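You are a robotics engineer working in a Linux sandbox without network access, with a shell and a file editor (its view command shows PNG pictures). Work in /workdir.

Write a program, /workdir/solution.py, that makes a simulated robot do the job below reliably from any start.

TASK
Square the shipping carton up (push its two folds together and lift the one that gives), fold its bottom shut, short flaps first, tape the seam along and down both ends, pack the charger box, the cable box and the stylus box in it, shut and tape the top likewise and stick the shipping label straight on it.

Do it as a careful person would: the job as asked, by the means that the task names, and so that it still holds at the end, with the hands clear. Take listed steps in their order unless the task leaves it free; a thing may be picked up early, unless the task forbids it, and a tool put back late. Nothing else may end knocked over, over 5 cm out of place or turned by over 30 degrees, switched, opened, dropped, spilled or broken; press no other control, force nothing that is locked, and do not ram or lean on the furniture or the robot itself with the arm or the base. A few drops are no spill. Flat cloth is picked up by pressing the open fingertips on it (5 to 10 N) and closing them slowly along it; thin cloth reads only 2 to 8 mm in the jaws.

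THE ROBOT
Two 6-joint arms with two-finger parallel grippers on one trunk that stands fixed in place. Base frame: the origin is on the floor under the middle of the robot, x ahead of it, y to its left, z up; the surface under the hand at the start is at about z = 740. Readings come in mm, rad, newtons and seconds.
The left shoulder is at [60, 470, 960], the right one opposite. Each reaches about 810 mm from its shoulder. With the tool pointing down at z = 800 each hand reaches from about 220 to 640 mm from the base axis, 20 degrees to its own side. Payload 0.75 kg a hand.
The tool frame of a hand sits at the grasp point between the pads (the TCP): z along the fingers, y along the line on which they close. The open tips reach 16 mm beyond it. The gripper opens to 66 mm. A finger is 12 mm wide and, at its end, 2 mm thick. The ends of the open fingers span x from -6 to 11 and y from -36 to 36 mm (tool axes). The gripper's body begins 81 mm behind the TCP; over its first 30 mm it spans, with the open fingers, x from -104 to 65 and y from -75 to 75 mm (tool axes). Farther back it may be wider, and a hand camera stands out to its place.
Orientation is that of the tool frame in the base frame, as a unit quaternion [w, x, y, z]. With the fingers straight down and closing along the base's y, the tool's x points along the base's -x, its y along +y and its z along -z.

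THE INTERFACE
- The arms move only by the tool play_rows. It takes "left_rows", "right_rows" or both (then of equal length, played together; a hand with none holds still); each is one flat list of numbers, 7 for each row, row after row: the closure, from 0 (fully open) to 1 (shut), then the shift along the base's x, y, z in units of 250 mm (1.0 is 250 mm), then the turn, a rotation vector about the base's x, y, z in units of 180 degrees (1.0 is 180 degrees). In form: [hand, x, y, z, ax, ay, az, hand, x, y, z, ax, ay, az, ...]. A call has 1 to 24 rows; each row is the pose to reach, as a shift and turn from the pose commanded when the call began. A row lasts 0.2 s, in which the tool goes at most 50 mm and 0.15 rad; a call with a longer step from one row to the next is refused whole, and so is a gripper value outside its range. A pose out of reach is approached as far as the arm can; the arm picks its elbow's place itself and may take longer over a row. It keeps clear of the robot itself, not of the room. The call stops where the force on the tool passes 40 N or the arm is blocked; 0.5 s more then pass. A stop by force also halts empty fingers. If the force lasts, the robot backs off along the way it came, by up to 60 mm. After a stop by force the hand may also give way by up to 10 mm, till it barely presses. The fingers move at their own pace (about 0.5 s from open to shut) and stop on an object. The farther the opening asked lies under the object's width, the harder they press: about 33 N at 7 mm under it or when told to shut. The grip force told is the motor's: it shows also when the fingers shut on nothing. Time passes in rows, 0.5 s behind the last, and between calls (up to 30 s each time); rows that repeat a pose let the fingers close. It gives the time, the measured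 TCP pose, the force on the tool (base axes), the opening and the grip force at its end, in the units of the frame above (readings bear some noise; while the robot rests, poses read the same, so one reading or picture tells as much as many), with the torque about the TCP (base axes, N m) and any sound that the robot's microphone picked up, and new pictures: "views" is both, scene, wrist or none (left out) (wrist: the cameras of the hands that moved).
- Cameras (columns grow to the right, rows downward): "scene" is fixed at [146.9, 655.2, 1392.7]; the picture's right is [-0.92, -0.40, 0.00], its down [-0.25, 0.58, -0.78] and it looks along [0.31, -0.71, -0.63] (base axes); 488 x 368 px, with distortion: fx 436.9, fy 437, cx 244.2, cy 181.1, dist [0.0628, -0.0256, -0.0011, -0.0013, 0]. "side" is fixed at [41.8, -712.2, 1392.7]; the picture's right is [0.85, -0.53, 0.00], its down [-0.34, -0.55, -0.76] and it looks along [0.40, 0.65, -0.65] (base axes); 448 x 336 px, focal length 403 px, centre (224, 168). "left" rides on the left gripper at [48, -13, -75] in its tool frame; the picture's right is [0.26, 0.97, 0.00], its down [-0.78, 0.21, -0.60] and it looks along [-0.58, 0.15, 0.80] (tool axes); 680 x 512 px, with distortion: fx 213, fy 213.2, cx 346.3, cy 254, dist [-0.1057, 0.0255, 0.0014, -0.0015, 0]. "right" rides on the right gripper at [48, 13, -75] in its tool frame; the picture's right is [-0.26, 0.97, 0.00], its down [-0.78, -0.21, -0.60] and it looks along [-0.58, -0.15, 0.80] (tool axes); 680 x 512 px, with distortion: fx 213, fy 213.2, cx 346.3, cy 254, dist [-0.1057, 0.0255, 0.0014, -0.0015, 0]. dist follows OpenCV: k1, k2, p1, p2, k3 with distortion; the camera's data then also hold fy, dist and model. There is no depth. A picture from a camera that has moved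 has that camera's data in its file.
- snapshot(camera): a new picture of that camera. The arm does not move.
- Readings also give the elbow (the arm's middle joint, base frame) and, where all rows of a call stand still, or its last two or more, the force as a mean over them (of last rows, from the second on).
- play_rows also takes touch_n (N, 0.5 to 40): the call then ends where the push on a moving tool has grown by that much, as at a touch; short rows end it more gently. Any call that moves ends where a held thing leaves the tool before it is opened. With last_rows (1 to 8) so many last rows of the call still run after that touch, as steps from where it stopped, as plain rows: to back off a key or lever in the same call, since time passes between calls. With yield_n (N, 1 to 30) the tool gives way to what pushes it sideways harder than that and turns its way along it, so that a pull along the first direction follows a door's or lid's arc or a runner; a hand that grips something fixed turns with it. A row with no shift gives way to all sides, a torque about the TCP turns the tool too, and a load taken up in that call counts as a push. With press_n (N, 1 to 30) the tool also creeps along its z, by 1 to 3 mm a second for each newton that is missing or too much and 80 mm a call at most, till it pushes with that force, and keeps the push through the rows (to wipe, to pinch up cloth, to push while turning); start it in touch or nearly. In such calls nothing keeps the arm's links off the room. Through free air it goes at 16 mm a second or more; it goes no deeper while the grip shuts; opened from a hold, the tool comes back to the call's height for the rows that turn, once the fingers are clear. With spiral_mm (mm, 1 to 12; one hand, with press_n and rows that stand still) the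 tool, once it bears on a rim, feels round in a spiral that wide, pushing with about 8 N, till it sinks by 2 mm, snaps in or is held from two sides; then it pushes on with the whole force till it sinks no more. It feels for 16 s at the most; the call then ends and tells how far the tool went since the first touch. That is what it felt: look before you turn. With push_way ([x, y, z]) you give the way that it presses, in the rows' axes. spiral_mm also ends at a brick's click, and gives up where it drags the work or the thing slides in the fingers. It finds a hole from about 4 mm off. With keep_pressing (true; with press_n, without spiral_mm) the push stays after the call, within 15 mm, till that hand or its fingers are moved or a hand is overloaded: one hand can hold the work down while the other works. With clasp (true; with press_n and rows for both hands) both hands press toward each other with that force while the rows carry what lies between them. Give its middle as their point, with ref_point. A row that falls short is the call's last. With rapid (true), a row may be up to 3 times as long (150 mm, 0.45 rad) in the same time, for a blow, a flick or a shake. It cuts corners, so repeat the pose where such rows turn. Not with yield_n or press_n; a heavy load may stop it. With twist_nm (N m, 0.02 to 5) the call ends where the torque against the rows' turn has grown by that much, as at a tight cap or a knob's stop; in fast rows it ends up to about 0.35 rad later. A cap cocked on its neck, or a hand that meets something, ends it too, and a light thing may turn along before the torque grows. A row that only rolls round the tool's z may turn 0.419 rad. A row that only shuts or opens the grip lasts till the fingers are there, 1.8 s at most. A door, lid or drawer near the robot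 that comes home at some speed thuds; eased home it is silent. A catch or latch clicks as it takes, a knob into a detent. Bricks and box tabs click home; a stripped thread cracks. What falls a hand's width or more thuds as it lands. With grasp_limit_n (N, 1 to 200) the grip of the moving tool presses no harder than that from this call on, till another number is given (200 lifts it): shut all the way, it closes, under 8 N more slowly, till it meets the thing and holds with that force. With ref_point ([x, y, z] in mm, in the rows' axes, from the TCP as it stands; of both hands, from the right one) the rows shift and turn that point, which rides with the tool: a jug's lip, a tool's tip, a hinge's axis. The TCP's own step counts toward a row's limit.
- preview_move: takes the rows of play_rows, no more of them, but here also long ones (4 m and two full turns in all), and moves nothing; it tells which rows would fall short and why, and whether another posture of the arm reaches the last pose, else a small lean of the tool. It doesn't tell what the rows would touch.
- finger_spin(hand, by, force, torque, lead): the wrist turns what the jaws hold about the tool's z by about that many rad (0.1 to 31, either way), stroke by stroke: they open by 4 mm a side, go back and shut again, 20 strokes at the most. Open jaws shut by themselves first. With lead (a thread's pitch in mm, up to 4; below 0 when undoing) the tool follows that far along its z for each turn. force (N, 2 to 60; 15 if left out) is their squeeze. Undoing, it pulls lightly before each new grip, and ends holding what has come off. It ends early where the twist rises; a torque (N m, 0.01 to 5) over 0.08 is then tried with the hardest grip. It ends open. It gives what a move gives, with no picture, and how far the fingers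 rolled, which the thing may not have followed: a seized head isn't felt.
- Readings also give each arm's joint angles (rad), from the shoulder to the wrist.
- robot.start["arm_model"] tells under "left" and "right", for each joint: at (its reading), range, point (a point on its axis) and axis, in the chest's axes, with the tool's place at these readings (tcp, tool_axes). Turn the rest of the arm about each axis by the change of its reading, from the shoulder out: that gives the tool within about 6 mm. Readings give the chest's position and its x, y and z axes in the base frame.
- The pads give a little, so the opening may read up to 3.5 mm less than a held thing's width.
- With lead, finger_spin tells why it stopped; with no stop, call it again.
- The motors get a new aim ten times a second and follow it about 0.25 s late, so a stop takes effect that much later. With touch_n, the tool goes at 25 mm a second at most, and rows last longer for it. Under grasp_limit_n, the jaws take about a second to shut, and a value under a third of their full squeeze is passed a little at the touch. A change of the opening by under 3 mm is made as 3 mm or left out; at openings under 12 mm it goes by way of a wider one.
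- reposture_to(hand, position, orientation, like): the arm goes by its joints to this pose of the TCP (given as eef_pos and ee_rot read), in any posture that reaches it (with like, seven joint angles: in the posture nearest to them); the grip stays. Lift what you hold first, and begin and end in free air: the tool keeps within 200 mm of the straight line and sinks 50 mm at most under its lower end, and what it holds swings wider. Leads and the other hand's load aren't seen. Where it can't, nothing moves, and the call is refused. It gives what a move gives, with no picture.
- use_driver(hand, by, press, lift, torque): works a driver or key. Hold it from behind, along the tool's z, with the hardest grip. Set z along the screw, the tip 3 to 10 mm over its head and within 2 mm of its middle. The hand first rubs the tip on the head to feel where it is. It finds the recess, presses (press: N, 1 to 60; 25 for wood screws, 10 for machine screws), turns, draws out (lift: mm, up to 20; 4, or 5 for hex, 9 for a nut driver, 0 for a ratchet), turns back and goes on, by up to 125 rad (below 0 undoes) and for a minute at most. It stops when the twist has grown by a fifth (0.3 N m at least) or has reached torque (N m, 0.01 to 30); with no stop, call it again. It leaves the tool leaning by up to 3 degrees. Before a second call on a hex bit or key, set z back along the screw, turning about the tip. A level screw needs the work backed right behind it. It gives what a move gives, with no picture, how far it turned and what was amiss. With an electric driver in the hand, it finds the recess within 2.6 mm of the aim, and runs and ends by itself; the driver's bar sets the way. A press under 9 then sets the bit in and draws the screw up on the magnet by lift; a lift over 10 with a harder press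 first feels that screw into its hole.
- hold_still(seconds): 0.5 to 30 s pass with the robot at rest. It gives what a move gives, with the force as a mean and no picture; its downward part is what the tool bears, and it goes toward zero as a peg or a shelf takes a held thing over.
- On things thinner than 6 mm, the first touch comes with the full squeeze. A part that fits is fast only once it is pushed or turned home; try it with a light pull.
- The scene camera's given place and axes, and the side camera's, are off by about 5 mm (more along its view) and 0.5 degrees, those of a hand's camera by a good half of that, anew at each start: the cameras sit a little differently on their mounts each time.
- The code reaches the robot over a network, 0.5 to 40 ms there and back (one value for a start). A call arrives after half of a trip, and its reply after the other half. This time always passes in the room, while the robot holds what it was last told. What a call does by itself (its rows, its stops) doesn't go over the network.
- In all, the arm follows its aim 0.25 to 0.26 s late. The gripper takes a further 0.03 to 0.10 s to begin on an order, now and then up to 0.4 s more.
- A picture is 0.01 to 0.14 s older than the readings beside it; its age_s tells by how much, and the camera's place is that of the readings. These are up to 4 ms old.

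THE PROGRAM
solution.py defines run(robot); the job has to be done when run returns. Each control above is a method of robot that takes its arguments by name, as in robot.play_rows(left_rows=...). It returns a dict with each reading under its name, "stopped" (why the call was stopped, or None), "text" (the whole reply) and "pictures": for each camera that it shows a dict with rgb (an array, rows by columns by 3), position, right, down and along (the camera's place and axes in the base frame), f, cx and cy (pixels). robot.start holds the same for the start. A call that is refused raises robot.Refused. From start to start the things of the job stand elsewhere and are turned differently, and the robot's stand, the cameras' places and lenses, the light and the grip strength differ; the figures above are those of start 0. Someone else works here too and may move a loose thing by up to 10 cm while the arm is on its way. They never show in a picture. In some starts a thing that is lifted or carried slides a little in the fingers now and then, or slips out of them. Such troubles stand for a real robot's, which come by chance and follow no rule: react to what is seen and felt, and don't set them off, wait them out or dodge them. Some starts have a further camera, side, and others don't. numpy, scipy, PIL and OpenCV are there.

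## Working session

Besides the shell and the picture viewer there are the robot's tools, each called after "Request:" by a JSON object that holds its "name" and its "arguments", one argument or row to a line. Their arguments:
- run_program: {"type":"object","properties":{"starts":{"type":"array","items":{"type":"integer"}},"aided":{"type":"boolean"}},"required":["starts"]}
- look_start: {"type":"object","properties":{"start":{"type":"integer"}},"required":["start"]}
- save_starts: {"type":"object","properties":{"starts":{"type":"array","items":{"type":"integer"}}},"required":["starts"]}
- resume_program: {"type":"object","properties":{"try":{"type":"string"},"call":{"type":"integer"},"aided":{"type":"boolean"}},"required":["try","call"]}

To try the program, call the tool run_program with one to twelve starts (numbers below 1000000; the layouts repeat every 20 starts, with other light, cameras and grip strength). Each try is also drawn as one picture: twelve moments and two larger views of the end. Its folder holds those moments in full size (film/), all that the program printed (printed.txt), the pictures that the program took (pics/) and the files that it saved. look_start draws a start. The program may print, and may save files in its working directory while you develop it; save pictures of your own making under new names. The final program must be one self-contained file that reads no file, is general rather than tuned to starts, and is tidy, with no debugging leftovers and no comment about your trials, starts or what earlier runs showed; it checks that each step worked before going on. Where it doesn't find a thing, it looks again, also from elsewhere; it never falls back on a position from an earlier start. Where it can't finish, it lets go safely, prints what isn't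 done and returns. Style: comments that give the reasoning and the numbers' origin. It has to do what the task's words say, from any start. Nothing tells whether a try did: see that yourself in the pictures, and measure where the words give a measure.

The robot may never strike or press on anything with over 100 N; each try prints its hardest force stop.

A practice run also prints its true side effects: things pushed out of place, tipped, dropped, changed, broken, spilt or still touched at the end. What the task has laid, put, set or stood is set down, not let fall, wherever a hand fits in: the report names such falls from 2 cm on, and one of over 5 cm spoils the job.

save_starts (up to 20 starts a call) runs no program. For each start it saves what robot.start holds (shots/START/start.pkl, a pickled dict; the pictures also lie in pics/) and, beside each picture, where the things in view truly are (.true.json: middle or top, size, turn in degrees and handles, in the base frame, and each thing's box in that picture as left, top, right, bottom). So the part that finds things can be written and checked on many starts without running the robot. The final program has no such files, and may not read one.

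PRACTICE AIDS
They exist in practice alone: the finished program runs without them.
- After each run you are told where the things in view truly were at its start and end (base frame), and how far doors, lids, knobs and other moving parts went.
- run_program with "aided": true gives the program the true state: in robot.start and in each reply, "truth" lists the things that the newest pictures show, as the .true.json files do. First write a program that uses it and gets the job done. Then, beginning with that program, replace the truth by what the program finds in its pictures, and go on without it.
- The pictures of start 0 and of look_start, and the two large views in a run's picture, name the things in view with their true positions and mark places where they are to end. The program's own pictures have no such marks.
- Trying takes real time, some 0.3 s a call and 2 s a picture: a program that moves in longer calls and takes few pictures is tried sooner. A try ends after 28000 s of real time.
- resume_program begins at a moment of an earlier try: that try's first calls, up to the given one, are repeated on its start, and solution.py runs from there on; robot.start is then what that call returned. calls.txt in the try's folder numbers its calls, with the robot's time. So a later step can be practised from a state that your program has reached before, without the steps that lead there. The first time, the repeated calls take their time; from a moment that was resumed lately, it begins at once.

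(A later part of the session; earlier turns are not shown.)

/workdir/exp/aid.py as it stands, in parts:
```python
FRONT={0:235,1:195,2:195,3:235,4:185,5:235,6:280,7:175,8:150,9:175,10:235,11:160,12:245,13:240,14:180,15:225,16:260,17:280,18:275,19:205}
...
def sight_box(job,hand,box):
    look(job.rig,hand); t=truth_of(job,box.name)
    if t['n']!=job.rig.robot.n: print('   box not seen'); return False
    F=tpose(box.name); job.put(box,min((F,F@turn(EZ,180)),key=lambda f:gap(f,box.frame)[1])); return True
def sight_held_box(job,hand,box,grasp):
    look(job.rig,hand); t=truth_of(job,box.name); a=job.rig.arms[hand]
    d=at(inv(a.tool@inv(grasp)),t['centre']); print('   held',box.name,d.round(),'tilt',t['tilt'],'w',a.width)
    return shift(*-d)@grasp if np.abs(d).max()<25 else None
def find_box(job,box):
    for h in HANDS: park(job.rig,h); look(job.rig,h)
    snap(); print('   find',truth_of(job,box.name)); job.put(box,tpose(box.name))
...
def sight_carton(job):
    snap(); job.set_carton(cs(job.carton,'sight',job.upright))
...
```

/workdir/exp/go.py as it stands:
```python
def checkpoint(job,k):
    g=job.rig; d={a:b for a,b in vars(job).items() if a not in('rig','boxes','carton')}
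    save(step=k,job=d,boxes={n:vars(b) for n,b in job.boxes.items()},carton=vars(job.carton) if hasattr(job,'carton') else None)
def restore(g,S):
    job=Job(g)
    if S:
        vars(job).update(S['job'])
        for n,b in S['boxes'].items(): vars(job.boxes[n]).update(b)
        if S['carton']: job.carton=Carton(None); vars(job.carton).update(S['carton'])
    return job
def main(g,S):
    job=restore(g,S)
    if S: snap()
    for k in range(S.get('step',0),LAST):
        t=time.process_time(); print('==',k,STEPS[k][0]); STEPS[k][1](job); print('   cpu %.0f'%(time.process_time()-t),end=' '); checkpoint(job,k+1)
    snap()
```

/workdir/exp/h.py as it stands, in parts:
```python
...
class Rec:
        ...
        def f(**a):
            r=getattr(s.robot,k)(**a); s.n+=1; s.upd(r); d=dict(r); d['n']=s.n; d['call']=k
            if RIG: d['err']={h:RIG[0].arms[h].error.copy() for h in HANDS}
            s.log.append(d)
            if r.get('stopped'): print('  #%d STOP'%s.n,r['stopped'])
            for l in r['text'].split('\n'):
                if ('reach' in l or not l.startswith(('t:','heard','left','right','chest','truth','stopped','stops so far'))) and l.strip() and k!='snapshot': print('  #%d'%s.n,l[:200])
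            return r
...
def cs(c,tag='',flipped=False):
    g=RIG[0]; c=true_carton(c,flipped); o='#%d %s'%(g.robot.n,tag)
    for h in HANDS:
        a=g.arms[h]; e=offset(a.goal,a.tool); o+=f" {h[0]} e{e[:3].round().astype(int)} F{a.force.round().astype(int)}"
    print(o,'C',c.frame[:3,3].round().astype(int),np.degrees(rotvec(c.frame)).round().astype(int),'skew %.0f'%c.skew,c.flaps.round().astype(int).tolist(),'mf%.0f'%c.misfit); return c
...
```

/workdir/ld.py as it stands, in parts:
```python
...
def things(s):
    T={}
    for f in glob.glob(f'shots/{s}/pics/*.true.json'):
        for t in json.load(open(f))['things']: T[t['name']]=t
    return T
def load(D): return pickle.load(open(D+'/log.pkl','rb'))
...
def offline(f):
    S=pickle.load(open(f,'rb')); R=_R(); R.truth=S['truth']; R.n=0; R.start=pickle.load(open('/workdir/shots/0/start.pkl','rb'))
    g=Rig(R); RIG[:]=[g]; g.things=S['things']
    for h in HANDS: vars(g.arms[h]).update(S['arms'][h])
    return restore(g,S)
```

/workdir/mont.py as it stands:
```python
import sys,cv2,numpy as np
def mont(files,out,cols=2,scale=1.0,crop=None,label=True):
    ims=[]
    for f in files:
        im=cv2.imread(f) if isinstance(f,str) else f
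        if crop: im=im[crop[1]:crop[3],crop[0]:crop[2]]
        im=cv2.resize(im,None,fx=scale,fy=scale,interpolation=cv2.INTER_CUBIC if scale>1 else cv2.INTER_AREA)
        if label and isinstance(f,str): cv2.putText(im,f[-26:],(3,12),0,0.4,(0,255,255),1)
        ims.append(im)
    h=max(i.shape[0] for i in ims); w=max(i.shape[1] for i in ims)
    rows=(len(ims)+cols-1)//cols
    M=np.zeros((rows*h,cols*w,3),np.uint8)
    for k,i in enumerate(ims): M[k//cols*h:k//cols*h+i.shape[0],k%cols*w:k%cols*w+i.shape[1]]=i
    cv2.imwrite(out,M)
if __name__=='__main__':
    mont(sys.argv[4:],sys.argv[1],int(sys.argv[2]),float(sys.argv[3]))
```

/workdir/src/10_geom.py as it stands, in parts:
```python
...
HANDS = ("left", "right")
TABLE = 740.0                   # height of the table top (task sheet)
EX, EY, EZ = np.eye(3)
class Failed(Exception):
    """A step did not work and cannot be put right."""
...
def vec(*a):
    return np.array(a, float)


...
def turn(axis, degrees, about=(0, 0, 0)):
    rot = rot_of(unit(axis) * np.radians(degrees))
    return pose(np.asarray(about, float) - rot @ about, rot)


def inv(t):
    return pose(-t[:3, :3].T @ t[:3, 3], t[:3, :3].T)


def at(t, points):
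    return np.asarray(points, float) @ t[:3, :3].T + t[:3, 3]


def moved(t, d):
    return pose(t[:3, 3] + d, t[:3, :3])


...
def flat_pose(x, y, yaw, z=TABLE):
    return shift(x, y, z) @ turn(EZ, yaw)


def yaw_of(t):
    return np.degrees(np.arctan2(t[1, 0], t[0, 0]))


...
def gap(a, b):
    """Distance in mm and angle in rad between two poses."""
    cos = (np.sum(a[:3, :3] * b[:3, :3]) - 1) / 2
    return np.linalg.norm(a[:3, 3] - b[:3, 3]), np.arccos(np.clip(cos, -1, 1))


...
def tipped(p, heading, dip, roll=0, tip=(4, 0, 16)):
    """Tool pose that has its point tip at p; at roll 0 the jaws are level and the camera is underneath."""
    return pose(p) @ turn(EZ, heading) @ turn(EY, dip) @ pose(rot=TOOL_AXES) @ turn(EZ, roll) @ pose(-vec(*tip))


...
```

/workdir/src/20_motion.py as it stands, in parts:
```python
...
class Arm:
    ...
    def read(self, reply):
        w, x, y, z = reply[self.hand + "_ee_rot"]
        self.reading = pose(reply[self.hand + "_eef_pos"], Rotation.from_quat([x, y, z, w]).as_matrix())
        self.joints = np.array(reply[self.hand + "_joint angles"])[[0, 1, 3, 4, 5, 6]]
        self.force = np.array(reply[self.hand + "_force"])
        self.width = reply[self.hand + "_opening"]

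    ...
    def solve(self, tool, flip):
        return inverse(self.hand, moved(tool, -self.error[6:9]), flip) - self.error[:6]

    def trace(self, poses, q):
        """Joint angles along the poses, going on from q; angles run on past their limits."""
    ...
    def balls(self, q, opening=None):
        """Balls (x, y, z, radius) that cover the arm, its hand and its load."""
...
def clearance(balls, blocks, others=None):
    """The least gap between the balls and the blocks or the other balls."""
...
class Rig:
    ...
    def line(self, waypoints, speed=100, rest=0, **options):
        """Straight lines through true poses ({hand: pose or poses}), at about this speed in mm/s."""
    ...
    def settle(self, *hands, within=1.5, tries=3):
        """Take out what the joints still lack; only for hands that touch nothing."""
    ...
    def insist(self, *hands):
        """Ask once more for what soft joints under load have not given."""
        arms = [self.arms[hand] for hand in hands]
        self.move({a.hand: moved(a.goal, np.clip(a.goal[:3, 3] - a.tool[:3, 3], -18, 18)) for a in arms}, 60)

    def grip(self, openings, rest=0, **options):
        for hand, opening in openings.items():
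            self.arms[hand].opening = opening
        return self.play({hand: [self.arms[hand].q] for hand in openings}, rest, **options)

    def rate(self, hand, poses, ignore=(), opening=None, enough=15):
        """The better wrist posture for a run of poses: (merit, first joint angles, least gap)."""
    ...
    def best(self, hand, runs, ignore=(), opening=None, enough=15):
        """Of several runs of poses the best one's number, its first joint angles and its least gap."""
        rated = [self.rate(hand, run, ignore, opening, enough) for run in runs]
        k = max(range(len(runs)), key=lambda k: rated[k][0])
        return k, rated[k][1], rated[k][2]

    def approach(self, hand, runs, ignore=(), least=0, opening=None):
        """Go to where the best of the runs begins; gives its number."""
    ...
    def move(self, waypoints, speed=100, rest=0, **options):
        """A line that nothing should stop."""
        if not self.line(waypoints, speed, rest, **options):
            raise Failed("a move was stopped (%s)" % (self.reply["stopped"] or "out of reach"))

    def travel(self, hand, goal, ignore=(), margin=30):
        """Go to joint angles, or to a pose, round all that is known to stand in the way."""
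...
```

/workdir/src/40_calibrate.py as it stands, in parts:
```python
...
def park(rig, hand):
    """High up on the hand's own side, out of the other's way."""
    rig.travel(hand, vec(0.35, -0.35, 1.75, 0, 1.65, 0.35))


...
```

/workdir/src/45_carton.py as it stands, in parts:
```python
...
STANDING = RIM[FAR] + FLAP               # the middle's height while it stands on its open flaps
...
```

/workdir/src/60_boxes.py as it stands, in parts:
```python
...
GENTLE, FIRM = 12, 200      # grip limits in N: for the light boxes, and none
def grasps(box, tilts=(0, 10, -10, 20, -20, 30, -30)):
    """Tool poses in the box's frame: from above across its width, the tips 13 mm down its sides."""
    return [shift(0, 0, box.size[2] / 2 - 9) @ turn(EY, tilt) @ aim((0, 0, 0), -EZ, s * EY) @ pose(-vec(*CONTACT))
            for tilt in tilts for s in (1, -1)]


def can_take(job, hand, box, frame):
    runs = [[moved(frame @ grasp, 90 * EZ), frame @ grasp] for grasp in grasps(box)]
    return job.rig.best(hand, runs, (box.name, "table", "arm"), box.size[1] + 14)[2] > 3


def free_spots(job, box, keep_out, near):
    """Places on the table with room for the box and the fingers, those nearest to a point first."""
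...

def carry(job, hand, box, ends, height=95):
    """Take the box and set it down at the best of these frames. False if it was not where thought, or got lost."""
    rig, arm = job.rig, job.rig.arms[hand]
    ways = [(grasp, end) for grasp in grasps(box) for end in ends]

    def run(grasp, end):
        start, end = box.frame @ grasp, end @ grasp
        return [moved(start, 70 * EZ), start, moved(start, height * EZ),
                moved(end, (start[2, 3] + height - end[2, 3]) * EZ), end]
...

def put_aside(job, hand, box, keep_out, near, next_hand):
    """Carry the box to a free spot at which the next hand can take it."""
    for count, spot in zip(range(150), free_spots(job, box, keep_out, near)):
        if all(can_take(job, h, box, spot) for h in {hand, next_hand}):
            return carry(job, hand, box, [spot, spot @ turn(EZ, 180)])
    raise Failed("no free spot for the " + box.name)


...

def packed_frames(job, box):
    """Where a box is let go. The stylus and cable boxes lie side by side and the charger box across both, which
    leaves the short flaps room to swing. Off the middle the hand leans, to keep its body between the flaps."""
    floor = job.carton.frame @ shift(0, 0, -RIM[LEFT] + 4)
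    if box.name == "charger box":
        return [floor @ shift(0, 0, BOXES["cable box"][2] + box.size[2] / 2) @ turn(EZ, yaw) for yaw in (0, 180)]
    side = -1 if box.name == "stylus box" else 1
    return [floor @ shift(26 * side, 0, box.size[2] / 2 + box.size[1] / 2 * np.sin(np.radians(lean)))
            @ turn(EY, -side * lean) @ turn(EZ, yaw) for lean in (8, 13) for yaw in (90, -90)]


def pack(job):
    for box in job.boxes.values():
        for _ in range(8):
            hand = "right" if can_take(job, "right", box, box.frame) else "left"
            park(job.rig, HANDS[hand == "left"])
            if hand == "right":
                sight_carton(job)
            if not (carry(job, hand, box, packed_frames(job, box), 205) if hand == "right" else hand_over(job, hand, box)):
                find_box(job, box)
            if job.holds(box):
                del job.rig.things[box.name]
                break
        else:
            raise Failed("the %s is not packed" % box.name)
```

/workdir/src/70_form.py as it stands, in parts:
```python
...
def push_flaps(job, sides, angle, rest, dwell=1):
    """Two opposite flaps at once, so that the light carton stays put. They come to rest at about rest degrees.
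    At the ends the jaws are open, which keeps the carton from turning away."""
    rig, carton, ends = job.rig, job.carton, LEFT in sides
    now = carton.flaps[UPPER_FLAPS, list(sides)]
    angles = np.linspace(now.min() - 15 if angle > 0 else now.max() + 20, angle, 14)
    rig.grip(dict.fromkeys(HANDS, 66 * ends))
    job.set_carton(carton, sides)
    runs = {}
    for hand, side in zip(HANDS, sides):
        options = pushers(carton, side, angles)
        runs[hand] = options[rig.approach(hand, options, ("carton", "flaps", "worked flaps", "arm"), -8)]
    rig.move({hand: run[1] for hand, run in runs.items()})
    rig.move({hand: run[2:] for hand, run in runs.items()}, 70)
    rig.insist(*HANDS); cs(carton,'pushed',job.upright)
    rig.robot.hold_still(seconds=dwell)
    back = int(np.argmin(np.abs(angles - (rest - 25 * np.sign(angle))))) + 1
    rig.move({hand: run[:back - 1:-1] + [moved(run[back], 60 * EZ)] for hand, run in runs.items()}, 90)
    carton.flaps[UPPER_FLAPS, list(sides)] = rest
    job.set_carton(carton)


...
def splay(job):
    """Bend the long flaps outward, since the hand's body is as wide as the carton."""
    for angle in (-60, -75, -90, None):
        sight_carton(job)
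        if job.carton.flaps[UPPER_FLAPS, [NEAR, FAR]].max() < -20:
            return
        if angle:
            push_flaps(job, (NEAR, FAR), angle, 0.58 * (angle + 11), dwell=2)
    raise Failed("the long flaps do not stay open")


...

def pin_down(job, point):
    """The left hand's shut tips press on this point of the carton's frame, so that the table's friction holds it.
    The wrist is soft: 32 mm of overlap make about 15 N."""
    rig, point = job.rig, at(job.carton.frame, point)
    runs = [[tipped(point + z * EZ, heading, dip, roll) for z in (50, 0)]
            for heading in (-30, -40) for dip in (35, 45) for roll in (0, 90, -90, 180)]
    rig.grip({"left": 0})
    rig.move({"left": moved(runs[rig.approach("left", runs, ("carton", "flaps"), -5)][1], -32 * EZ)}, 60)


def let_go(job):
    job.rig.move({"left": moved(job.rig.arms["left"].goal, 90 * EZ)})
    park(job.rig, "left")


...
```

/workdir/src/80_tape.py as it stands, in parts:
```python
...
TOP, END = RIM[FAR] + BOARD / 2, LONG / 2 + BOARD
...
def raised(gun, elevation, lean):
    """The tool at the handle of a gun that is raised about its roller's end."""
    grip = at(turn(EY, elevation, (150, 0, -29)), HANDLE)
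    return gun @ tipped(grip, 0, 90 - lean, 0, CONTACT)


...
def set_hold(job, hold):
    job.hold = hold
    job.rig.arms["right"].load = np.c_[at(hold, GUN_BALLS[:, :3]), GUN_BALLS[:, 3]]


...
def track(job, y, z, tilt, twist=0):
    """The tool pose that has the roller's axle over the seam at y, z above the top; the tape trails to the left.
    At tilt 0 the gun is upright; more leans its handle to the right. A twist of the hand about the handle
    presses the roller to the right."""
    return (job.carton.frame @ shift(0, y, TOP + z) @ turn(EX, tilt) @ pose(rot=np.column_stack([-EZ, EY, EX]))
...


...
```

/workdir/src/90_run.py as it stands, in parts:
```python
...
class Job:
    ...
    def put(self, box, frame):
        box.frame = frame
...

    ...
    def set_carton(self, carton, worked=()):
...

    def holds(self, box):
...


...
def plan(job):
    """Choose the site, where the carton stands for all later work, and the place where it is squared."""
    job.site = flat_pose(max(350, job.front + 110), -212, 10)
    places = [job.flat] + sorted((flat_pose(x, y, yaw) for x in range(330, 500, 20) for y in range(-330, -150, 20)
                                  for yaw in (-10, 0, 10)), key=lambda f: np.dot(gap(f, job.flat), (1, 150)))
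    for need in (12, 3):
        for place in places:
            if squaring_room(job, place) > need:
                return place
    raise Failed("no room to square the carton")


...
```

```bash
cd /workdir && python3 tr.py 074 96 112 | cut -c1-100; python3 - <<'E'
import sys; sys.path.insert(0,'/workdir')
from ld import *
L=load('runs/074_start13'); last_=None
for d in L:
    for t in d.get('truth') or []:
        if t['name']=='cable box' and t['centre']!=last_: print(d['n'],d.get('t'),t['centre'],t['yaw'],d.get('right_eef_pos')); last_=t['centre']
E
```

```text
#96 snap l[318  21 847] F[-10  16  -1] w44 r[ 308 -378 1101] F[4 1 1] w39 C[ 458 -199  792] y-82 t90
#97 play l[321  19 777] F[ 3 -3  4] w44 r[ 308 -378 1101] F[3 1 1] w39 C[ 458 -199  792] y-82 t90 W9
#98 play l[321  19 752] F[-1  4  6] w44 r[ 308 -378 1100] F[3 2 1] w39 C[ 458 -199  792] y-82 t90 W9
#99 play l[321  20 751] F[1 0 4] w52 r[ 308 -379 1101] F[4 2 0] w39 C[ 458 -199  792] y-82 t90 W91 b
#100 play l[319  20 846] F[-1  2 -7] w52 r[ 308 -379 1101] F[3 2 1] w39 C[ 458 -199  792] y-82 t90 W
#101 play l[ 372  239 1036] F[12 -8  3] w52 r[ 308 -379 1101] F[2 0 1] w39 C[ 458 -199  792] y-82 t9
#102 play l[ 307  375 1097] F[ 9 -4  5] w52 r[ 307 -379 1101] F[3 0 1] w39 C[ 458 -199  792] y-82 t9
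#103 snap l[ 307  375 1097] F[ 9 -4  5] w52 r[ 307 -379 1101] F[3 0 1] w39 C[ 458 -199  792] y-82 t9
#104 play l[ 307  376 1097] F[ 8 -5  5] w52 r[ 308 -379 1101] F[2 2 1] w66 C[ 458 -199  792] y-82 t9
#105 play l[ 306  376 1096] F[ 7 -3  3] w52 r[322  20 824] F[-2 -5  3] w66 C[ 458 -199  792] y-82 t9
#106 play l[ 306  376 1096] F[ 6 -3  2] w52 r[321  21 824] F[2 2 2] w66 C[ 458 -199  792] y-82 t90 W
#107 play l[ 306  376 1096] F[ 5 -2  1] w52 r[320  20 820] F[2 4 3] w66 C[ 458 -199  792] y-82 t90 W
#108 play l[ 306  377 1096] F[ 5 -2  2] w52 r[321  19 826] F[2 4 5] w66 C[ 458 -199  792] y-82 t90 W
#109 snap l[ 306  377 1096] F[ 5 -2  2] w52 r[321  19 826] F[2 4 5] w66 C[ 458 -199  792] y-82 t90 W
#110 play l[ 306  377 1096] F[ 6 -2  1] w52 r[321  19 825] F[2 2 3] w61 C[ 458 -199  792] y-82 t90 W
#111 play l[ 306  377 1096] F[ 5 -3  1] w52 r[319  21 780] F[2 4 4] w61 C[ 458 -199  792] y-82 t90 W
#112 play l[ 305  377 1096] F[ 5 -2  2] w52 r[320  20 777] F[-1 -5  2] w61 C[ 458 -199  792] y-82 t9
1 None [434.0, 150.0, 752.0] 140.0 None
93 768.4 [433.0, 149.0, 752.0] 140.0 [310.5, -379.5, 1114.2]
94 774.3 [322.0, 27.0, 847.0] 7.0 [310.1, -379.8, 1114.2]
95 775.1 [316.0, 22.0, 847.0] 0.0 [310.0, -379.8, 1114.3]
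97 776.7 [320.0, 20.0, 777.0] 1.0 [310.0, -379.9, 1114.3]
98 777.9 [319.0, 21.0, 752.0] 1.0 [309.7, -379.9, 1114.1]
111 802.8 [373.0, 64.0, 752.0] 3.0 [318.6, 20.3, 793.5]
112 804.1 [384.0, 72.0, 752.0] 3.0 [319.6, 19.2, 790.8]
```

```bash
cd /workdir && python3 - <<'E'
p='src/60_boxes.py'; s=open(p).read()
a=s.index('def carry('); b=s.index('def put_aside')
s=s[:a]+'''def carry_run(box, grasp, end, height):
    start, end = box.frame @ grasp, end @ grasp
    return [moved(start, 70 * EZ), start, moved(start, height * EZ), moved(end, (start[2, 3] + height - end[2, 3]) * EZ), end]


def carry(job, hand, box, ends, height=95):
    """Take the box and set it down at the best of these frames. False if the hand cannot go that way;
    if the box has moved or gets lost, it is looked for anew."""
    rig, arm = job.rig, job.rig.arms[hand]
    ways = [(grasp, end) for grasp in grasps(box) for end in ends]
    k, q, room = rig.best(hand, [carry_run(box, *way, height) for way in ways], (box.name, "table", "arm"), box.size[1] + 8)
    print('   carry',hand,box.name,k,'gap %.0f'%room)
    if room < -3:
        return False
    (grasp, end), planned = ways[k], box.frame
    park(rig, HANDS[hand == "left"])
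    rig.grip({hand: 66}, grasp_limit_n=FIRM)
    rig.travel(hand, q)
    # The second look comes at the last moment, with the fingertips just over the box.
    for above in (27, 0):
        if not sight_box(job, hand, box) or np.any(np.array(gap(planned, box.frame)) > (15, 0.2)):
            return lost(job, hand, box)
        _, start, lifted, over, down = carry_run(box, grasp, end, height)
        arm.opening = min(box.size[1] + 18, 66)
        rig.move({hand: moved(start, above * EZ)}, 60, rest=3)
        if above:
            rig.settle(hand)
    rig.grip({hand: 0}, grasp_limit_n=GENTLE)
    held = (abs(arm.width - box.size[1] + 2) < 5 and rig.line({hand: [lifted, over]}, 150)
            and abs(arm.width - box.size[1] + 2) < 5)
    grasp = sight_held_box(job, hand, box, grasp) if held else None
    if grasp is None:
        return lost(job, hand, box)
    rig.move({hand: [moved(end @ grasp, (over[2, 3] - down[2, 3]) * EZ), moved(end @ grasp, 25 * EZ)]})
    rig.settle(hand)
    rig.line({hand: end @ grasp}, 50)
    rig.grip({hand: box.size[1] + 7}, grasp_limit_n=FIRM)
    rig.move({hand: over})
    job.put(box, flat_pose(*end[:2, 3], yaw_of(end), end[2, 3]))
    return True


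def lost(job, hand, box):
    goal = job.rig.arms[hand].goal
    job.rig.grip({hand: 66}, grasp_limit_n=FIRM)
    job.rig.move({hand: moved(goal, max(TABLE + 100 - goal[2, 3], 0) * EZ)})
    find_box(job, box)
    return True


'''+s[b:]
a=s.index('def put_aside'); b=s.index('def packed_frames')
s=s[:a]+'''def put_aside(job, box, keep_out, near, hands):
    """Carry the box to a free spot near a point, at which these hands can take it."""
    for hand in (h for h in HANDS if can_take(job, h, box, box.frame)):
        spots = (spot for spot in itertools.islice(free_spots(job, box, keep_out, near), 150)
                 if all(can_take(job, h, box, spot) for h in {hand, *hands}))
        if any(carry(job, hand, box, [spot, spot @ turn(EZ, 180)]) for spot in itertools.islice(spots, 6)):
            return
    raise Failed("the %s cannot be put aside" % box.name)


def hand_over(job, box):
    put_aside(job, box, [], vec(job.front + 80, 0), HANDS)


def clear_away(job, keep_out):
    """Move the boxes that lie in the zones of the work to the left part of the table."""
    for _ in range(12):
        in_way = [box for box in job.boxes.values() if clearance(box.balls(), keep_out) < 0]
        if not in_way:
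            return
        # The leftmost first, so that the middle is free when one has to be handed over.
        box = max(in_way, key=lambda b: b.frame[1, 3])
        if can_take(job, "left", box, box.frame):
            put_aside(job, box, keep_out, vec(job.front + 120, 260), ["left"])
        else:
            hand_over(job, box)
    raise Failed("the boxes are still in the way")


'''+s[b:]
a=s.index('def pack(job)')
s=s[:a]+'''def pack(job):
    """Only the right hand reaches into the carton; the left one brings it the boxes that lie too far."""
    for box in job.boxes.values():
        for _ in range(8):
            sight_carton(job)
            if not (can_take(job, "right", box, box.frame) and carry(job, "right", box, packed_frames(job, box), 205)):
                hand_over(job, box)
            if job.holds(box):
                del job.rig.things[box.name]
                break
        else:
            raise Failed("the %s is not packed" % box.name)
'''
open(p,'w').write(s)
p='src/70_form.py'; s=open(p).read()
s=s.replace('''    rig.insist(*HANDS); cs(carton,'pushed',job.upright)
''','''    if angle > 0:
        rig.insist(*HANDS)
    cs(carton,'pushed',job.upright)
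''')
s=s.replace("for angle in (-60, -75, -90, None):","for angle in (-54, -62, -70, None):").replace("max() < -20:","max() < -17:")
open(p,'w').write(s)
E
./go 13 runs/074_start13/state_361.pkl
```

```text
(no output)
```

Request:
{"name": "resume_program", "arguments": {
  "try": "074_start13",
  "call": 361,
  "aided": true
}}

```text
start 13: the program ran to its end; ended at 1109 s after 250 calls; force stops 0; side effects: ship carton back top is still touched; ship gun is still touched; picture: runs/075_start13/film.png
truly, at the start (base frame, mm): shipping carton middle [425.0, -175.0, 742.0], turned -90.0 degrees; charger box middle [427.0, 10.0, 758.0], turned 13.0 degrees; shipping carton inside top [380.0, -175.0, 818.0], turned -90.0 degrees; cable box middle [434.0, 150.0, 752.0], turned 140.0 degrees; stylus box middle [329.0, 128.0, 751.0], turned 106.0 degrees; shipping label middle [535.0, 95.0, 815.0], turned -90.0 degrees; shipping carton left bottom flap middle [340.0, -140.0, 748.0], turned to 0.0 degrees (shut 90.0, open 0.0); shipping carton front bottom flap middle [336.0, -175.0, 742.0], turned to 0.0 degrees (shut 90.0, open 0.0); shipping carton left wall middle [425.0, -140.0, 748.0], turned to 2.0 degrees (shut 90.0, open 0.0); shipping carton back bottom flap middle [336.0, -325.0, 751.0], turned to 0.0 degrees (shut 90.0, open 0.0); shipping carton back wall middle [425.0, -325.0, 751.0], turned to 178.0 degrees (shut 90.0, open 0.0); shipping carton right bottom flap middle [340.0, -360.0, 744.0], turned to -0.0 degrees (shut 90.0, open 0.0); shipping carton left top flap middle [510.0, -140.0, 748.0], turned to 0.0 degrees (shut 90.0, open 0.0); shipping carton front top flap middle [514.0, -175.0, 742.0], turned to 0.0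 degrees (shut 90.0, open 0.0); shipping carton right wall middle [425.0, -360.0, 744.0], turned to 2.0 degrees (shut 90.0, open 0.0); shipping carton back top flap middle [514.0, -325.0, 751.0], turned to 0.0 degrees (shut 90.0, open 0.0)
truly, at the end (base frame, mm): shipping carton middle [418.0, -198.0, 792.0], turned -76.0 degrees; charger box middle [341.0, -218.0, 789.0], turned 13.0 degrees; cable box middle [369.0, -212.0, 759.0], turned 104.0 degrees; stylus box middle [316.0, -225.0, 758.0], turned 105.0 degrees; shipping label middle [535.0, 95.0, 815.0], turned -90.0 degrees; shipping carton left top flap middle [325.0, -144.0, 838.0], turned to 92.2 degrees (shut 90.0, open 0.0); shipping carton back top flap middle [306.0, -223.0, 843.0], turned to 90.4 degrees (shut 90.0, open 0.0); shipping carton left wall middle [317.0, -107.0, 792.0], turned to 90.9 degrees (shut 90.0, open 0.0); shipping carton back wall middle [269.0, -232.0, 792.0], turned to 89.1 degrees (shut 90.0, open 0.0); red tape gun middle [300.0, -27.0, 938.0], turned 177.0 degrees; shipping carton left bottom flap middle [325.0, -144.0, 745.0], turned to 89.7 degrees (shut 90.0, open 0.0); shipping carton front top flap middle [381.0, -207.0, 843.0], turned to 90.4 degrees (shut 90.0, open 0.0); shipping carton back bottom flap middle [306.0, -223.0, 742.0], turned to 90.0 degrees (shut 90.0, open 0.0); shipping carton right top flap middle [362.0, -287.0, 838.0], turned to 91.5 degrees (shut 90.0, open 0.0); shipping carton front bottom flap middle [381.0, -207.0, 742.0], turned to 90.0 degrees (shut 90.0, open 0.0); shipping carton right wall middle [370.0, -324.0, 792.0], turned to 90.9 degrees (shut 90.0, open 0.0)
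truly, parts that move: shipping carton left bottom flap turns from 90 (shut) to 0 (open) degrees: 0 at the start, 0 to 92 on the way, 89.7 at the end; shipping carton front bottom flap turns from 90 (shut) to 0 (open) degrees: 0 at the start, 0 to 90.5 on the way, 90 at the end; shipping carton left wall turns from 90 (shut) to 0 (open) degrees: 2 at the start, 2 to 91 on the way, 90.9 at the end; shipping carton back bottom flap turns from 90 (shut) to 0 (open) degrees: 0 at the start, 0 to 90.3 on the way, 90 at the end; shipping carton back wall turns from 90 (shut) to 0 (open) degrees: 178 at the start, 89 to 178 on the way, 89.1 at the end; shipping carton right bottom flap turns from 90 (shut) to 0 (open) degrees: -0 at the start, -0 to 93.6 on the way, 89.8 at the end; shipping carton left top flap turns from 90 (shut) to 0 (open) degrees: 0 at the start, 0 to 149.6 on the way, 92.2 at the end; shipping carton front top flap turns from 90 (shut) to 0 (open) degrees: 0 at the start, -43.8 to 90.4 on the way, 90.4 at the end
EXC
```

```bash
cd /workdir; ./o
```

```text
runs/075_start13
== 7 opening the top
#2 sight l e[-3  1 -3] F[ 3 -1  1] r e[-1 -1  0] F[-2 -1 -7] C [ 346 -213  792] [ 0  0 11] skew 1 [[-4, 0, 1, 11], [90, 90, 90, 91]] mf3
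   approach left 8 of 16 gap 41 [ 1.3  0.7  1.1 -0.2  0.4  0.2]
   approach right 20 of 24 gap 139 [ 0.6  0.1  1.8  0.4  0.9 -1.1]
#7 pushed l e[14  2  6] F[ 4 -2  6] r e[-4  3  3] F[-18  -7   4] C [ 359 -208  792] [ 0  0 13] skew 1 [[-42, 0, -53, 11], [90, 90, 90, 91]] mf3
#10 sight l e[ 1  1 -2] F[ 0  1 -7] r e[-1  0 -1] F[-2 -1 -7] C [ 358 -209  792] [ 0  0 12] skew 1 [[-22, 0, -28, 11], [90, 90, 90, 90]] mf2
   cpu 1 saved at 371
== 8 packing
#11 sight l e[ 1  1 -2] F[ 0  1 -7] r e[-1  0 -1] F[-2 -1 -7] C [ 358 -209  792] [ 0  0 12] skew 1 [[-22, 0, -28, 11], [90, 90, 90, 90]] mf2
   carry left stylus box 27 gap 24
  #21 STOP stopped in row 6 (left hand): the held thing left the tool; the commanded pose is now the measured one
   find {'name': 'stylus box', 'centre': [278.0, 201.0, 751.0], 'size': [160.0, 32.0, 22.0], 'yaw': 91.0, 'tilt': 0, 'foot_top_z': [740.0, 762.0], 'n': 28}
#29 sight l e[ 0  0 -3] F[ 7 -4  3] r e[0 0 0] F[ 2  0 -2] C [ 359 -209  792] [ 0  0 12] skew 1 [[-22, 0, -28, 11], [90, 90, 90, 90]] mf2
   carry left stylus box 27 gap 23
   held stylus box [-1. -0.  1.] tilt 0 w 31.0
#47 sight l e[ 0 -1  0] F[-1  2 -7] r e[0 1 2] F[3 1 1] C [ 358 -209  792] [ 0  0 12] skew 1 [[-22, 0, -28, 11], [90, 90, 90, 90]] mf2
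   carry right stylus box 12 gap 1
   held stylus box [-4. -0.  4.] tilt 8 w 31.0
#66 sight l e[-2  2 -1] F[ 3 -1  0] r e[ 0 -1  0] F[-1 -1 -6] C [ 351 -207  792] [ 0  0 16] skew 1 [[-21, 0, -28, 11], [90, 90, 90, 90]] mf2
   carry left cable box 7 gap 17
   find {'name': 'cable box', 'centre': [369.0, 98.0, 752.0], 'size': [96.0, 45.0, 24.0], 'yaw': 136.0, 'tilt': 0, 'foot_top_z': [740.0, 764.0], 'n': 79}
#80 sight l e[ 1 -1  0] F[ 9 -4  4] r e[-1  0 -1] F[5 2 2] C [ 351 -207  792] [ 0  0 16] skew 1 [[-21, 0, -28, 11], [90, 90, 90, 90]] mf2
   carry left cable box 7 gap 17
   held cable box [ 0. -1.  1.] tilt 0 w 43.9
#95 sight l e[ 0 -2  0] F[-2  1 -7] r e[-2  0  0] F[3 1 1] C [ 350 -207  792] [ 0  0 15] skew 1 [[-21, 0, -28, 11], [90, 90, 90, 90]] mf2
   carry right cable box 14 gap 3
   held cable box [ 1. -1.  2.] tilt 13 w 43.9
#110 sight l e[-2  0 -1] F[ 3 -1  1] r e[ 0 -1 -1] F[ 0 -1 -6] C [ 350 -207  792] [ 0  0 15] skew 1 [[-21, 0, -28, 11], [90, 90, 90, 90]] mf2
   carry left charger box 8 gap 17
   held charger box [ 1.  0. -0.] tilt 0 w 51.1
#125 sight l e[-1 -2 -1] F[-1  2 -7] r e[-2 -1  0] F[4 3 0] C [ 349 -207  792] [ 0  0 15] skew 1 [[-21, 0, -28, 11], [90, 90, 90, 90]] mf2
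   carry right charger box 8 gap 10
   held charger box [ 0. -1.  3.] tilt 0 w 51.1
   cpu 6 saved at 500
== 9 folding the top shut
#140 sight l e[-2  0 -1] F[ 3 -2  0] r e[ 0  0 -1] F[-1 -1 -8] C [ 350 -207  792] [ 0  0 15] skew 1 [[-21, 0, -28, 11], [90, 90, 90, 90]] mf2
   approach left 4 of 6 gap 95 [ 1.1  0.5  1.3  0.1  0.7 -0.3]
   approach right 3 of 4 gap 95 [0.1 0.1 1.9 0.6 1.3 1.1]
#150 pushed l e[ 4 -4  8] F[  6 -13   0] r e[1 0 1] F[ 7 -1  7] C [ 350 -214  792] [ 0  0 17] skew 1 [[-21, 99, -28, 98], [90, 90, 90, 90]] mf3
#154 sight l e[ 0 -1 -3] F[ 9 -4  6] r e[ 1 -1  0] F[ 2  2 -5] C [ 350 -214  792] [ 0  0 17] skew 1 [[-21, 54, -28, 55], [90, 90, 90, 90]] mf3
   approach right 2 of 4 gap 145 [0.4 0.7 1.  0.5 1.7 1.7]
#162 sight l e[-1  2 -4] F[ 6 -2  1] r e[-1 -1 -1] F[-16  -4  -3] C [ 353 -215  792] [ 0  0 10] skew 1 [[-21, 54, -28, 55], [90, 90, 90, 90]] mf2
   approach right 0 of 4 gap 61 [ 0.9  0.4  1.4 -0.   1.3  0.7]
#165 down l e[-2  2 -4] F[ 3 -2  0] r e[ 1 -1  2] F[ -7 -12   6] C [ 352 -215  792] [ 0  0 10] skew 1 [[-21, 139, -28, 55], [90, 90, 90, 90]] mf2
#166 pinched l e[-2  2 -4] F[ 3 -1  1] r e[0 1 1] F[ -8 -11   4] C [ 351 -205  792] [ 0  0 11] skew 1 [[-21, 149, -28, 55], [90, 90, 90, 90]] mf3
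#170 sight l e[-2  2 -3] F[3 0 1] r e[ 0 -1 -2] F[-2 -2 -8] C [ 351 -205  792] [ 0  0 11] skew 1 [[-21, 91, -28, 55], [90, 90, 90, 90]] mf3
   approach right 3 of 4 gap 61 [ 0.6  0.1  1.9 -0.2  1.3  0.4]
#175 down l e[-3  3 -2] F[ 2 -1 -1] r e[0 3 2] F[3 3 8] C [ 352 -205  793] [ 0  0 11] skew 1 [[-21, 91, -28, 138], [90, 90, 90, 90]] mf3
#176 pinched l e[-3  3 -2] F[3 0 0] r e[0 1 0] F[3 1 7] C [ 351 -212  792] [ 0  0 12] skew 1 [[-21, 91, -28, 150], [90, 90, 90, 90]] mf3
#180 sight l e[-3  3 -2] F[ 1 -1  0] r e[-3  1 -1] F[-1 -1 -8] C [ 351 -212  792] [ 0  0 12] skew 1 [[-21, 91, -28, 91], [90, 90, 90, 90]] mf3
   approach left 4 of 16 gap 58 [ 1.4  0.8  1.  -0.5  0.7  0.7]
   approach right 9 of 36 gap 104 [ 0.5  0.5  1.2  0.4  1.3 -0. ]
#188 pushed l e[ 0 -3 12] F[ 1 -5  9] r e[ 4 -1  6] F[ 6  0 12] C [ 343 -215  792] [ 0  0 13] skew 1 [[90, 91, 90, 91], [90, 90, 90, 90]] mf2
#191 sight l e[-3  0 -1] F[ 0  2 -7] r e[ 1 -2 -1] F[-2  0 -7] C [ 343 -215  792] [ 0  0 13] skew 1 [[51, 91, 52, 91], [90, 90, 90, 90]] mf2
   cpu 2 saved at 552
== 10 taping the top
   approach right 0 of 1 gap 131 [-0.4  0.2  2.  -0.   1.  -0.6]
   lean 39 [ 5. -0. 13.]
#207 sight l e[-4  1 -3] F[ 4 -2  0] r e[-1  0 -6] F[ 7 -4 -2] C [ 343 -215  792] [ 0  0 13] skew 1 [[51, 91, 52, 91], [90, 90, 90, 90]] mf2
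   approach left 2 of 4 gap 90 [ 1.1  0.7  1.1  0.3  0.6 -0.4]
#213 (0, 45, 25) roller [-4. -4. 39.] phi 24 lean -1 play -0 e [ 1. -1. -6.] C [ 343. -215.] 13 
#215 ('steer', 0, 30, 25) roller [-6. -0. 25.] phi 25 lean -1 play 0 e [-0.  1. -5.] C [ 343. -215.] 13 
#217 ('steer', 0, 30, 25) roller [-3. -6. 26.] phi 24 lean -0 play -0 e [-0. -1. -8.] C [ 343. -215.] 13 
#219 ('steer', 0, 30, 25) roller [-3. -4. 29.] phi 24 lean -0 play -1 e [-0. -0. -8.] C [ 343. -215.] 13 
#220 (0, -4, 25) roller [ 8. 13. 12.] phi 29 lean 1 play 1 e [ 5.  1. 12.] C [ 343. -215.] 13 rip
#221 (-109, -4, 10) roller [  5. -88.  12.] phi 15 lean 2 play 2 e [-0.  2. 14.] C [ 343. -215.] 13 rip, rip
#223 (-115, -4, 10) roller [  11. -104.   12.] phi 12 lean 3 play 2 e [ 0.  3. 15.] C [ 343. -215.] 13 
#225 (-139, 4, 78) roller [  -4. -142.  -10.] phi 75 lean -0 play -0 e [-1.  1. -3.] C [ 343. -215.] 13 
#227 ('steer', -134, -4, 78) roller [  -3. -136.  -17.] phi 76 lean 0 play 0 e [-1.  1. -3.] C [ 343. -215.] 13 
#229 ('steer', -134, -4, 78) roller [   0. -136.  -11.] phi 76 lean 1 play -1 e [-1.  2. -4.] C [ 343. -215.] 13 
#231 ('steer', -134, -4, 78) roller [  -4. -135.   -6.] phi 78 lean -1 play -0 e [-1.  2. -3.] C [ 343. -215.] 13 
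#232 (-113, 0, 78) roller [  -0. -126.  -15.] phi 75 lean 1 play -2 e [ 0. -6. -2.] C [ 343. -215.] 13 rip
#233 (-113, -45, 78) roller [   3. -125.  -62.] phi 74 lean 1 play -3 e [ 1. -4. -1.] C [ 343. -215.] 13 rip, snap, rip
#234 (-243, -45, 40) roller [  -6. -253.  -56.] phi 37 lean -0 play -3 e [-2.  1. -5.] C [ 343. -215.] 13 snap
#235 (-223, 60, 20) roller [  -5. -236.   52.] phi 17 lean -0 play -3 e [ 0. -1. -6.] C [ 343. -215.] 13 
#238 sight l e[ 2  1 -2] F[ 8 -4  4] r e[ 1 -1 -3] F[ 1 -2 -8] C [ 344 -215  792] [ 0  0 13] skew 1 [[90, 91, 90, 92], [90, 90, 90, 90]] mf2
#239 (153, 35, 0) roller [ -3. 140.  30.] phi -4 lean -1 play -3 e [-1. -1. -7.] C [ 343. -215.] 13 
#241 ('steer', 145, -48, 0) roller [ -1. 133. -51.] phi -3 lean -1 play -3 e [-1. -1. -5.] C [ 343. -215.] 13 
#243 ('steer', 145, -48, 0) roller [ -1. 142. -50.] phi -1 lean -1 play -3 e [ 0. -1. -8.] C [ 343. -215.] 13 
   approach left 5 of 16 gap 16 [ 1.4  0.8  0.9 -0.8  0.9 -0.4]
  #249 left hand out of reach, approached as far as the arm can: row 7 (row 7: the arm would meet the robot's body; short by 9.0 mm and 0.0 rad)
Traceback (most recent call last):
  File "solution.py", line 1677, in run
    try: main(g,S)
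         ~~~~^^^^^
  File "solution.py", line 1734, in main
    t=time.process_time(); print('==',k,STEPS[k][0]); STEPS[k][1](job); print('   cpu %.0f'%(time.process_time()-t),end=' '); checkpoint(job,k+1)
                                                      ~~~~~~~~~~~^^^^^
  File "solution.py", line 1472, in tape
    up_left_end(job)
    ~~~~~~~~~~~^^^^^
  File "solution.py", line 1448, in up_left_end
    pin_down(job, (-58, 75, TOP))
    ~~~~~~~~^^^^^^^^^^^^^^^^^^^^^
  File "solution.py", line 1244, in pin_down
    rig.move({"left": moved(runs[rig.approach("left", runs, ("carton", "flaps"), -5)][1], -32 * EZ)}, 60)
    ~~~~~~~~^^^^^^^^^^^^^^^^^^^^^^^^^^^^^^^^^^^^^^^^^^^^^^^^^^^^^^^^^^^^^^^^^^^^^^^^^^^^^^^^^^^^^^^^^^^^^
  File "solution.py", line 456, in move
    raise Failed("a move was stopped (%s)" % (self.reply["stopped"] or "out of reach"))
<run_path>.Failed: a move was stopped (out of reach)
```

```bash
cd /workdir
cat > /tmp/pin.py <<'E'
import sys; sys.path.insert(0,'/workdir')
from ld import *
job=offline('runs/075_start13/state_552.pkl'); g=job.rig; a=g.arms['left']; r=g.arms['right']
del g.things['gun']
for fx in (345,400):
 for z in (TOP,STANDING):
  for lean in ((32,42,52) if z==TOP else (40,50,60)):
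    job.carton.frame=flat_pose(fx,-212,12,TABLE+z); job.carton.flaps[0]=90; job.set_carton(job.carton)
    set_hold(job,inv(raised(np.eye(4),60,90-(60-lean)))@turn(EY,60,(150,0,-29)))
    qs=[r.solve(track(job,*s),False) for s in ((END+32,-48,0),(END+8,-48,0,15),(END+8,15,0,12),(END-8,-4,0,6),(60,-4,3),(0,-4,6))]
    p=at(job.carton.frame,(-58,75,TOP)); out=[]
    for h in(-20,-30,-40,-50,-60):
      for dip in(35,45,55):
        for roll_ in(0,90,-90,180):
            run=[tipped(p+zz*EZ,h,dip,roll_) for zz in(50,0,-32)]; r.q=qs[0]
            m,q,gp=g.rate('left',run,('carton','flaps','arm'),0)
            if q is None: continue
            q1=a.trace(run[1:2],q)[0]; ga=1e3
            for r.q in qs: ga=min(ga,clearance(a.balls(q1,0)[:-2],g.things['table'],r.balls(r.q)))
            out.append((round(min(gp,ga)),round(gp),round(ga),h,dip,roll_))
    print(fx,z,lean,sorted(out)[::-1][:4])
E
python3 /tmp/pin.py
```

```text
345 52.25 32 [(-1, 14, -1, -30, 55, 90), (-6, -6, 17, -20, 45, 90), (-6, -6, 6, -20, 45, -90), (-6, -6, 5, -30, 45, 90)]
345 52.25 42 [(-2, 14, -2, -30, 55, 90), (-6, -6, 17, -20, 45, 90), (-6, -6, 6, -20, 45, -90), (-6, -6, 5, -30, 45, 90)]
345 52.25 52 [(-6, -6, 17, -20, 45, 90), (-6, -6, 6, -20, 45, -90), (-6, -6, 5, -30, 45, 90), (-7, -7, 7, -20, 45, 0)]
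345 126.5 40 [(25, 46, 25, -20, 35, 90), (22, 50, 22, -20, 35, 0), (16, 25, 16, -20, 35, 180), (13, 46, 13, -20, 35, -90)]
345 126.5 50 [(25, 46, 25, -20, 35, 90), (22, 50, 22, -20, 35, 0), (16, 25, 16, -20, 35, 180), (13, 46, 13, -20, 35, -90)]
345 126.5 60 [(25, 46, 25, -20, 35, 90), (22, 50, 22, -20, 35, 0), (16, 25, 16, -20, 35, 180), (13, 46, 13, -20, 35, -90)]
400 52.25 32 [(22, 30, 22, -20, 35, 0), (12, 12, 13, -30, 35, 90), (10, 10, 13, -20, 35, -90), (7, 36, 7, -20, 45, 0)]
400 52.25 42 [(22, 30, 22, -20, 35, 0), (12, 12, 13, -30, 35, 90), (10, 10, 13, -20, 35, -90), (7, 36, 7, -20, 45, 0)]
400 52.25 52 [(22, 30, 22, -20, 35, 0), (12, 12, 13, -30, 35, 90), (10, 10, 13, -20, 35, -90), (7, 36, 7, -20, 45, 0)]
400 126.5 40 [(25, 52, 25, -20, 35, 90), (22, 66, 22, -20, 35, 0), (16, 27, 16, -20, 35, 180), (13, 56, 13, -30, 35, 90)]
400 126.5 50 [(25, 52, 25, -20, 35, 90), (22, 66, 22, -20, 35, 0), (16, 27, 16, -20, 35, 180), (13, 56, 13, -30, 35, 90)]
400 126.5 60 [(25, 52, 25, -20, 35, 90), (22, 66, 22, -20, 35, 0), (16, 27, 16, -20, 35, 180), (13, 56, 13, -30, 35, 90)]
```

```bash
cd /workdir && python3 - <<'E'
import sys; sys.path.insert(0,'/workdir')
from ld import *
for s in range(20):
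    T=things(s); f=lambda n: '%4d %4d %4d'%(*T[n]['centre'][:2],T[n]['yaw']) if n in T else '      -       '
    l=T.get('leaflet')
    if l:
        F=flat_pose(*l['centre'][:2],l['yaw']); c=at(F,[(x,y,0) for x in(-210,210) for y in(-96,96)]); c=c[np.argsort(c[:,0])[:2]]
    print('%2d'%s,'front',FRONT[s],'| leaflet',f('leaflet'),c[:,:2].round().astype(int).tolist() if l else '','| label',f('shipping label'),'| gun',f('red tape gun'),'| carton',f('shipping carton'))
E
```

```text
 0 front 235 | leaflet       -         | label  585  111  -67 | gun       -        | carton  375 -110  -92
 1 front 195 | leaflet       -         | label  526   45 -124 | gun       -        | carton  321 -224  -91
 2 front 195 | leaflet       -         | label  485   95  -90 | gun       -        | carton  378 -210  -86
 3 front 235 | leaflet       -         | label  624   64  -88 | gun       -        | carton       -       
 4 front 185 | leaflet       -         | label  485   95  -90 | gun       -        | carton  375 -175  -90
 5 front 235 | leaflet       -         | label  597   64  -62 | gun  422 -557    7 | carton  434 -181  -67
 6 front 280 | leaflet       -         | label  585   -5  -90 | gun  499 -686   10 | carton       -       
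 7 front 175 | leaflet       -         | label  488  -12  -98 | gun  422 -658   -8 | carton  408 -272  -75
 8 front 150 | leaflet  633 -243  -88 [[530, -36], [544, -456]] | label  470   54  -70 | gun       -        | carton  317 -161  -65
 9 front 175 | leaflet  635 -385  -94 [[525, -588], [554, -169]] | label  423   35  -84 | gun       -        | carton  344 -239  -96
10 front 235 | leaflet  782 -228  -91 [[682, -436], [690, -16]] | label  562   55  -85 | gun       -        | carton  421 -165  -53
11 front 160 | leaflet  622 -259  -92 [[519, -466], [533, -46]] | label  335   88  -89 | gun  486 -602   17 | carton  300 -242  -78
12 front 245 | leaflet       -         | label  535   45  -90 | gun       -        | carton  455 -258 -100
13 front 240 | leaflet       -         | label  535   95  -90 | gun       -        | carton  425 -175  -90
14 front 180 | leaflet  704 -155 -108 [[548, -325], [678, 74]] | label  526  179 -107 | gun       -        | carton  424  -91  -92
15 front 225 | leaflet       -         | label  435   45  -90 | gun       -        | carton  395 -259 -108
16 front 260 | leaflet       -         | label  574   62  -90 | gun       -        | carton  495 -277  -98
17 front 280 | leaflet       -         | label  585   -5  -90 | gun       -        | carton  475 -275  -90
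18 front 275 | leaflet  824 -250  -90 [[728, -40], [728, -460]] | label  585   95  -90 | gun  499 -586   10 | carton  475 -175  -90
19 front 205 | leaflet       -         | label  523  117  -60 | gun       -        | carton  401 -132  -90
```

```bash
cd /workdir && sed -i 's/for fx in (345,400)/for fx in (360,370,380,390)/; s/ for z in (TOP,STANDING)/ for z in (TOP,)/; s/((32,42,52) if z==TOP else (40,50,60))/(42,)/; s/for h in(-20,-30,-40,-50,-60)/for h in(0,-10,-20,-30)/; s/(35,45,55)/(35,40,45)/; s/(50,0,-32)/(50,0,-28)/; s/\[:4\])/[:6])/' /tmp/pin.py && python3 /tmp/pin.py
```

```text
360 52.25 42 [(3, 3, 7, -20, 45, 0), (-1, -1, 0, -30, 40, 0), (-2, -2, 17, -20, 45, 90), (-2, -2, 6, -20, 45, -90), (-2, -2, 5, -30, 45, 90), (-5, -5, 15, -20, 40, 0)]
370 52.25 42 [(7, 10, 7, -20, 45, 0), (5, 5, 7, -30, 35, 0), (3, 3, 15, -20, 40, 0), (1, 1, 6, -20, 45, -90), (1, 1, 5, -30, 45, 90), (0, 9, 0, -30, 40, 0)]
380 52.25 42 [(13, 13, 15, -20, 40, 0), (10, 10, 22, -20, 35, 0), (7, 19, 7, -20, 45, 0), (7, 15, 7, -30, 35, 0), (6, 6, 6, -20, 45, -90), (5, 7, 5, -30, 45, 90)]
390 52.25 42 [(20, 20, 22, -20, 35, 0), (15, 23, 15, -20, 40, 0), (9, 9, 17, -20, 45, 90), (7, 28, 7, -20, 45, 0), (7, 25, 7, -30, 35, 0), (7, 7, 9, -30, 40, 90)]
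```

```bash
cd /workdir && python3 - <<'E'
p='src/70_form.py'; s=open(p).read()
a=s.index('def pin_down'); b=s.index('def let_go')
s=s[:a]+'''def pin_down(job, point):
    """The left hand's shut tips press on this point of the carton's frame, so that the table's friction holds it.
    The wrist is the softer the flatter the hand lies; these overlaps make about 15 N."""
    rig, point = job.rig, at(job.carton.frame, point)
    runs = [[tipped(point + z * EZ, heading, dip, roll) for z in (50, -overlap)]
            for heading, dip, overlap in ((-20, 35, 30), (-20, 45, 24), (-30, 55, 17)) for roll in (0, 90)]
    rig.grip({"left": 0})
    rig.move({"left": runs[rig.approach("left", runs, ("carton", "flaps"), -5)][1]}, 60)


'''+s[b:]
open(p,'w').write(s)
p='src/90_run.py'; s=open(p).read()
s=s.replace("max(350, job.front + 110)","max(385, job.front + 110)")
open(p,'w').write(s)
E
./go 13 runs/075_start13/state_552.pkl
```

```text
(no output)
```

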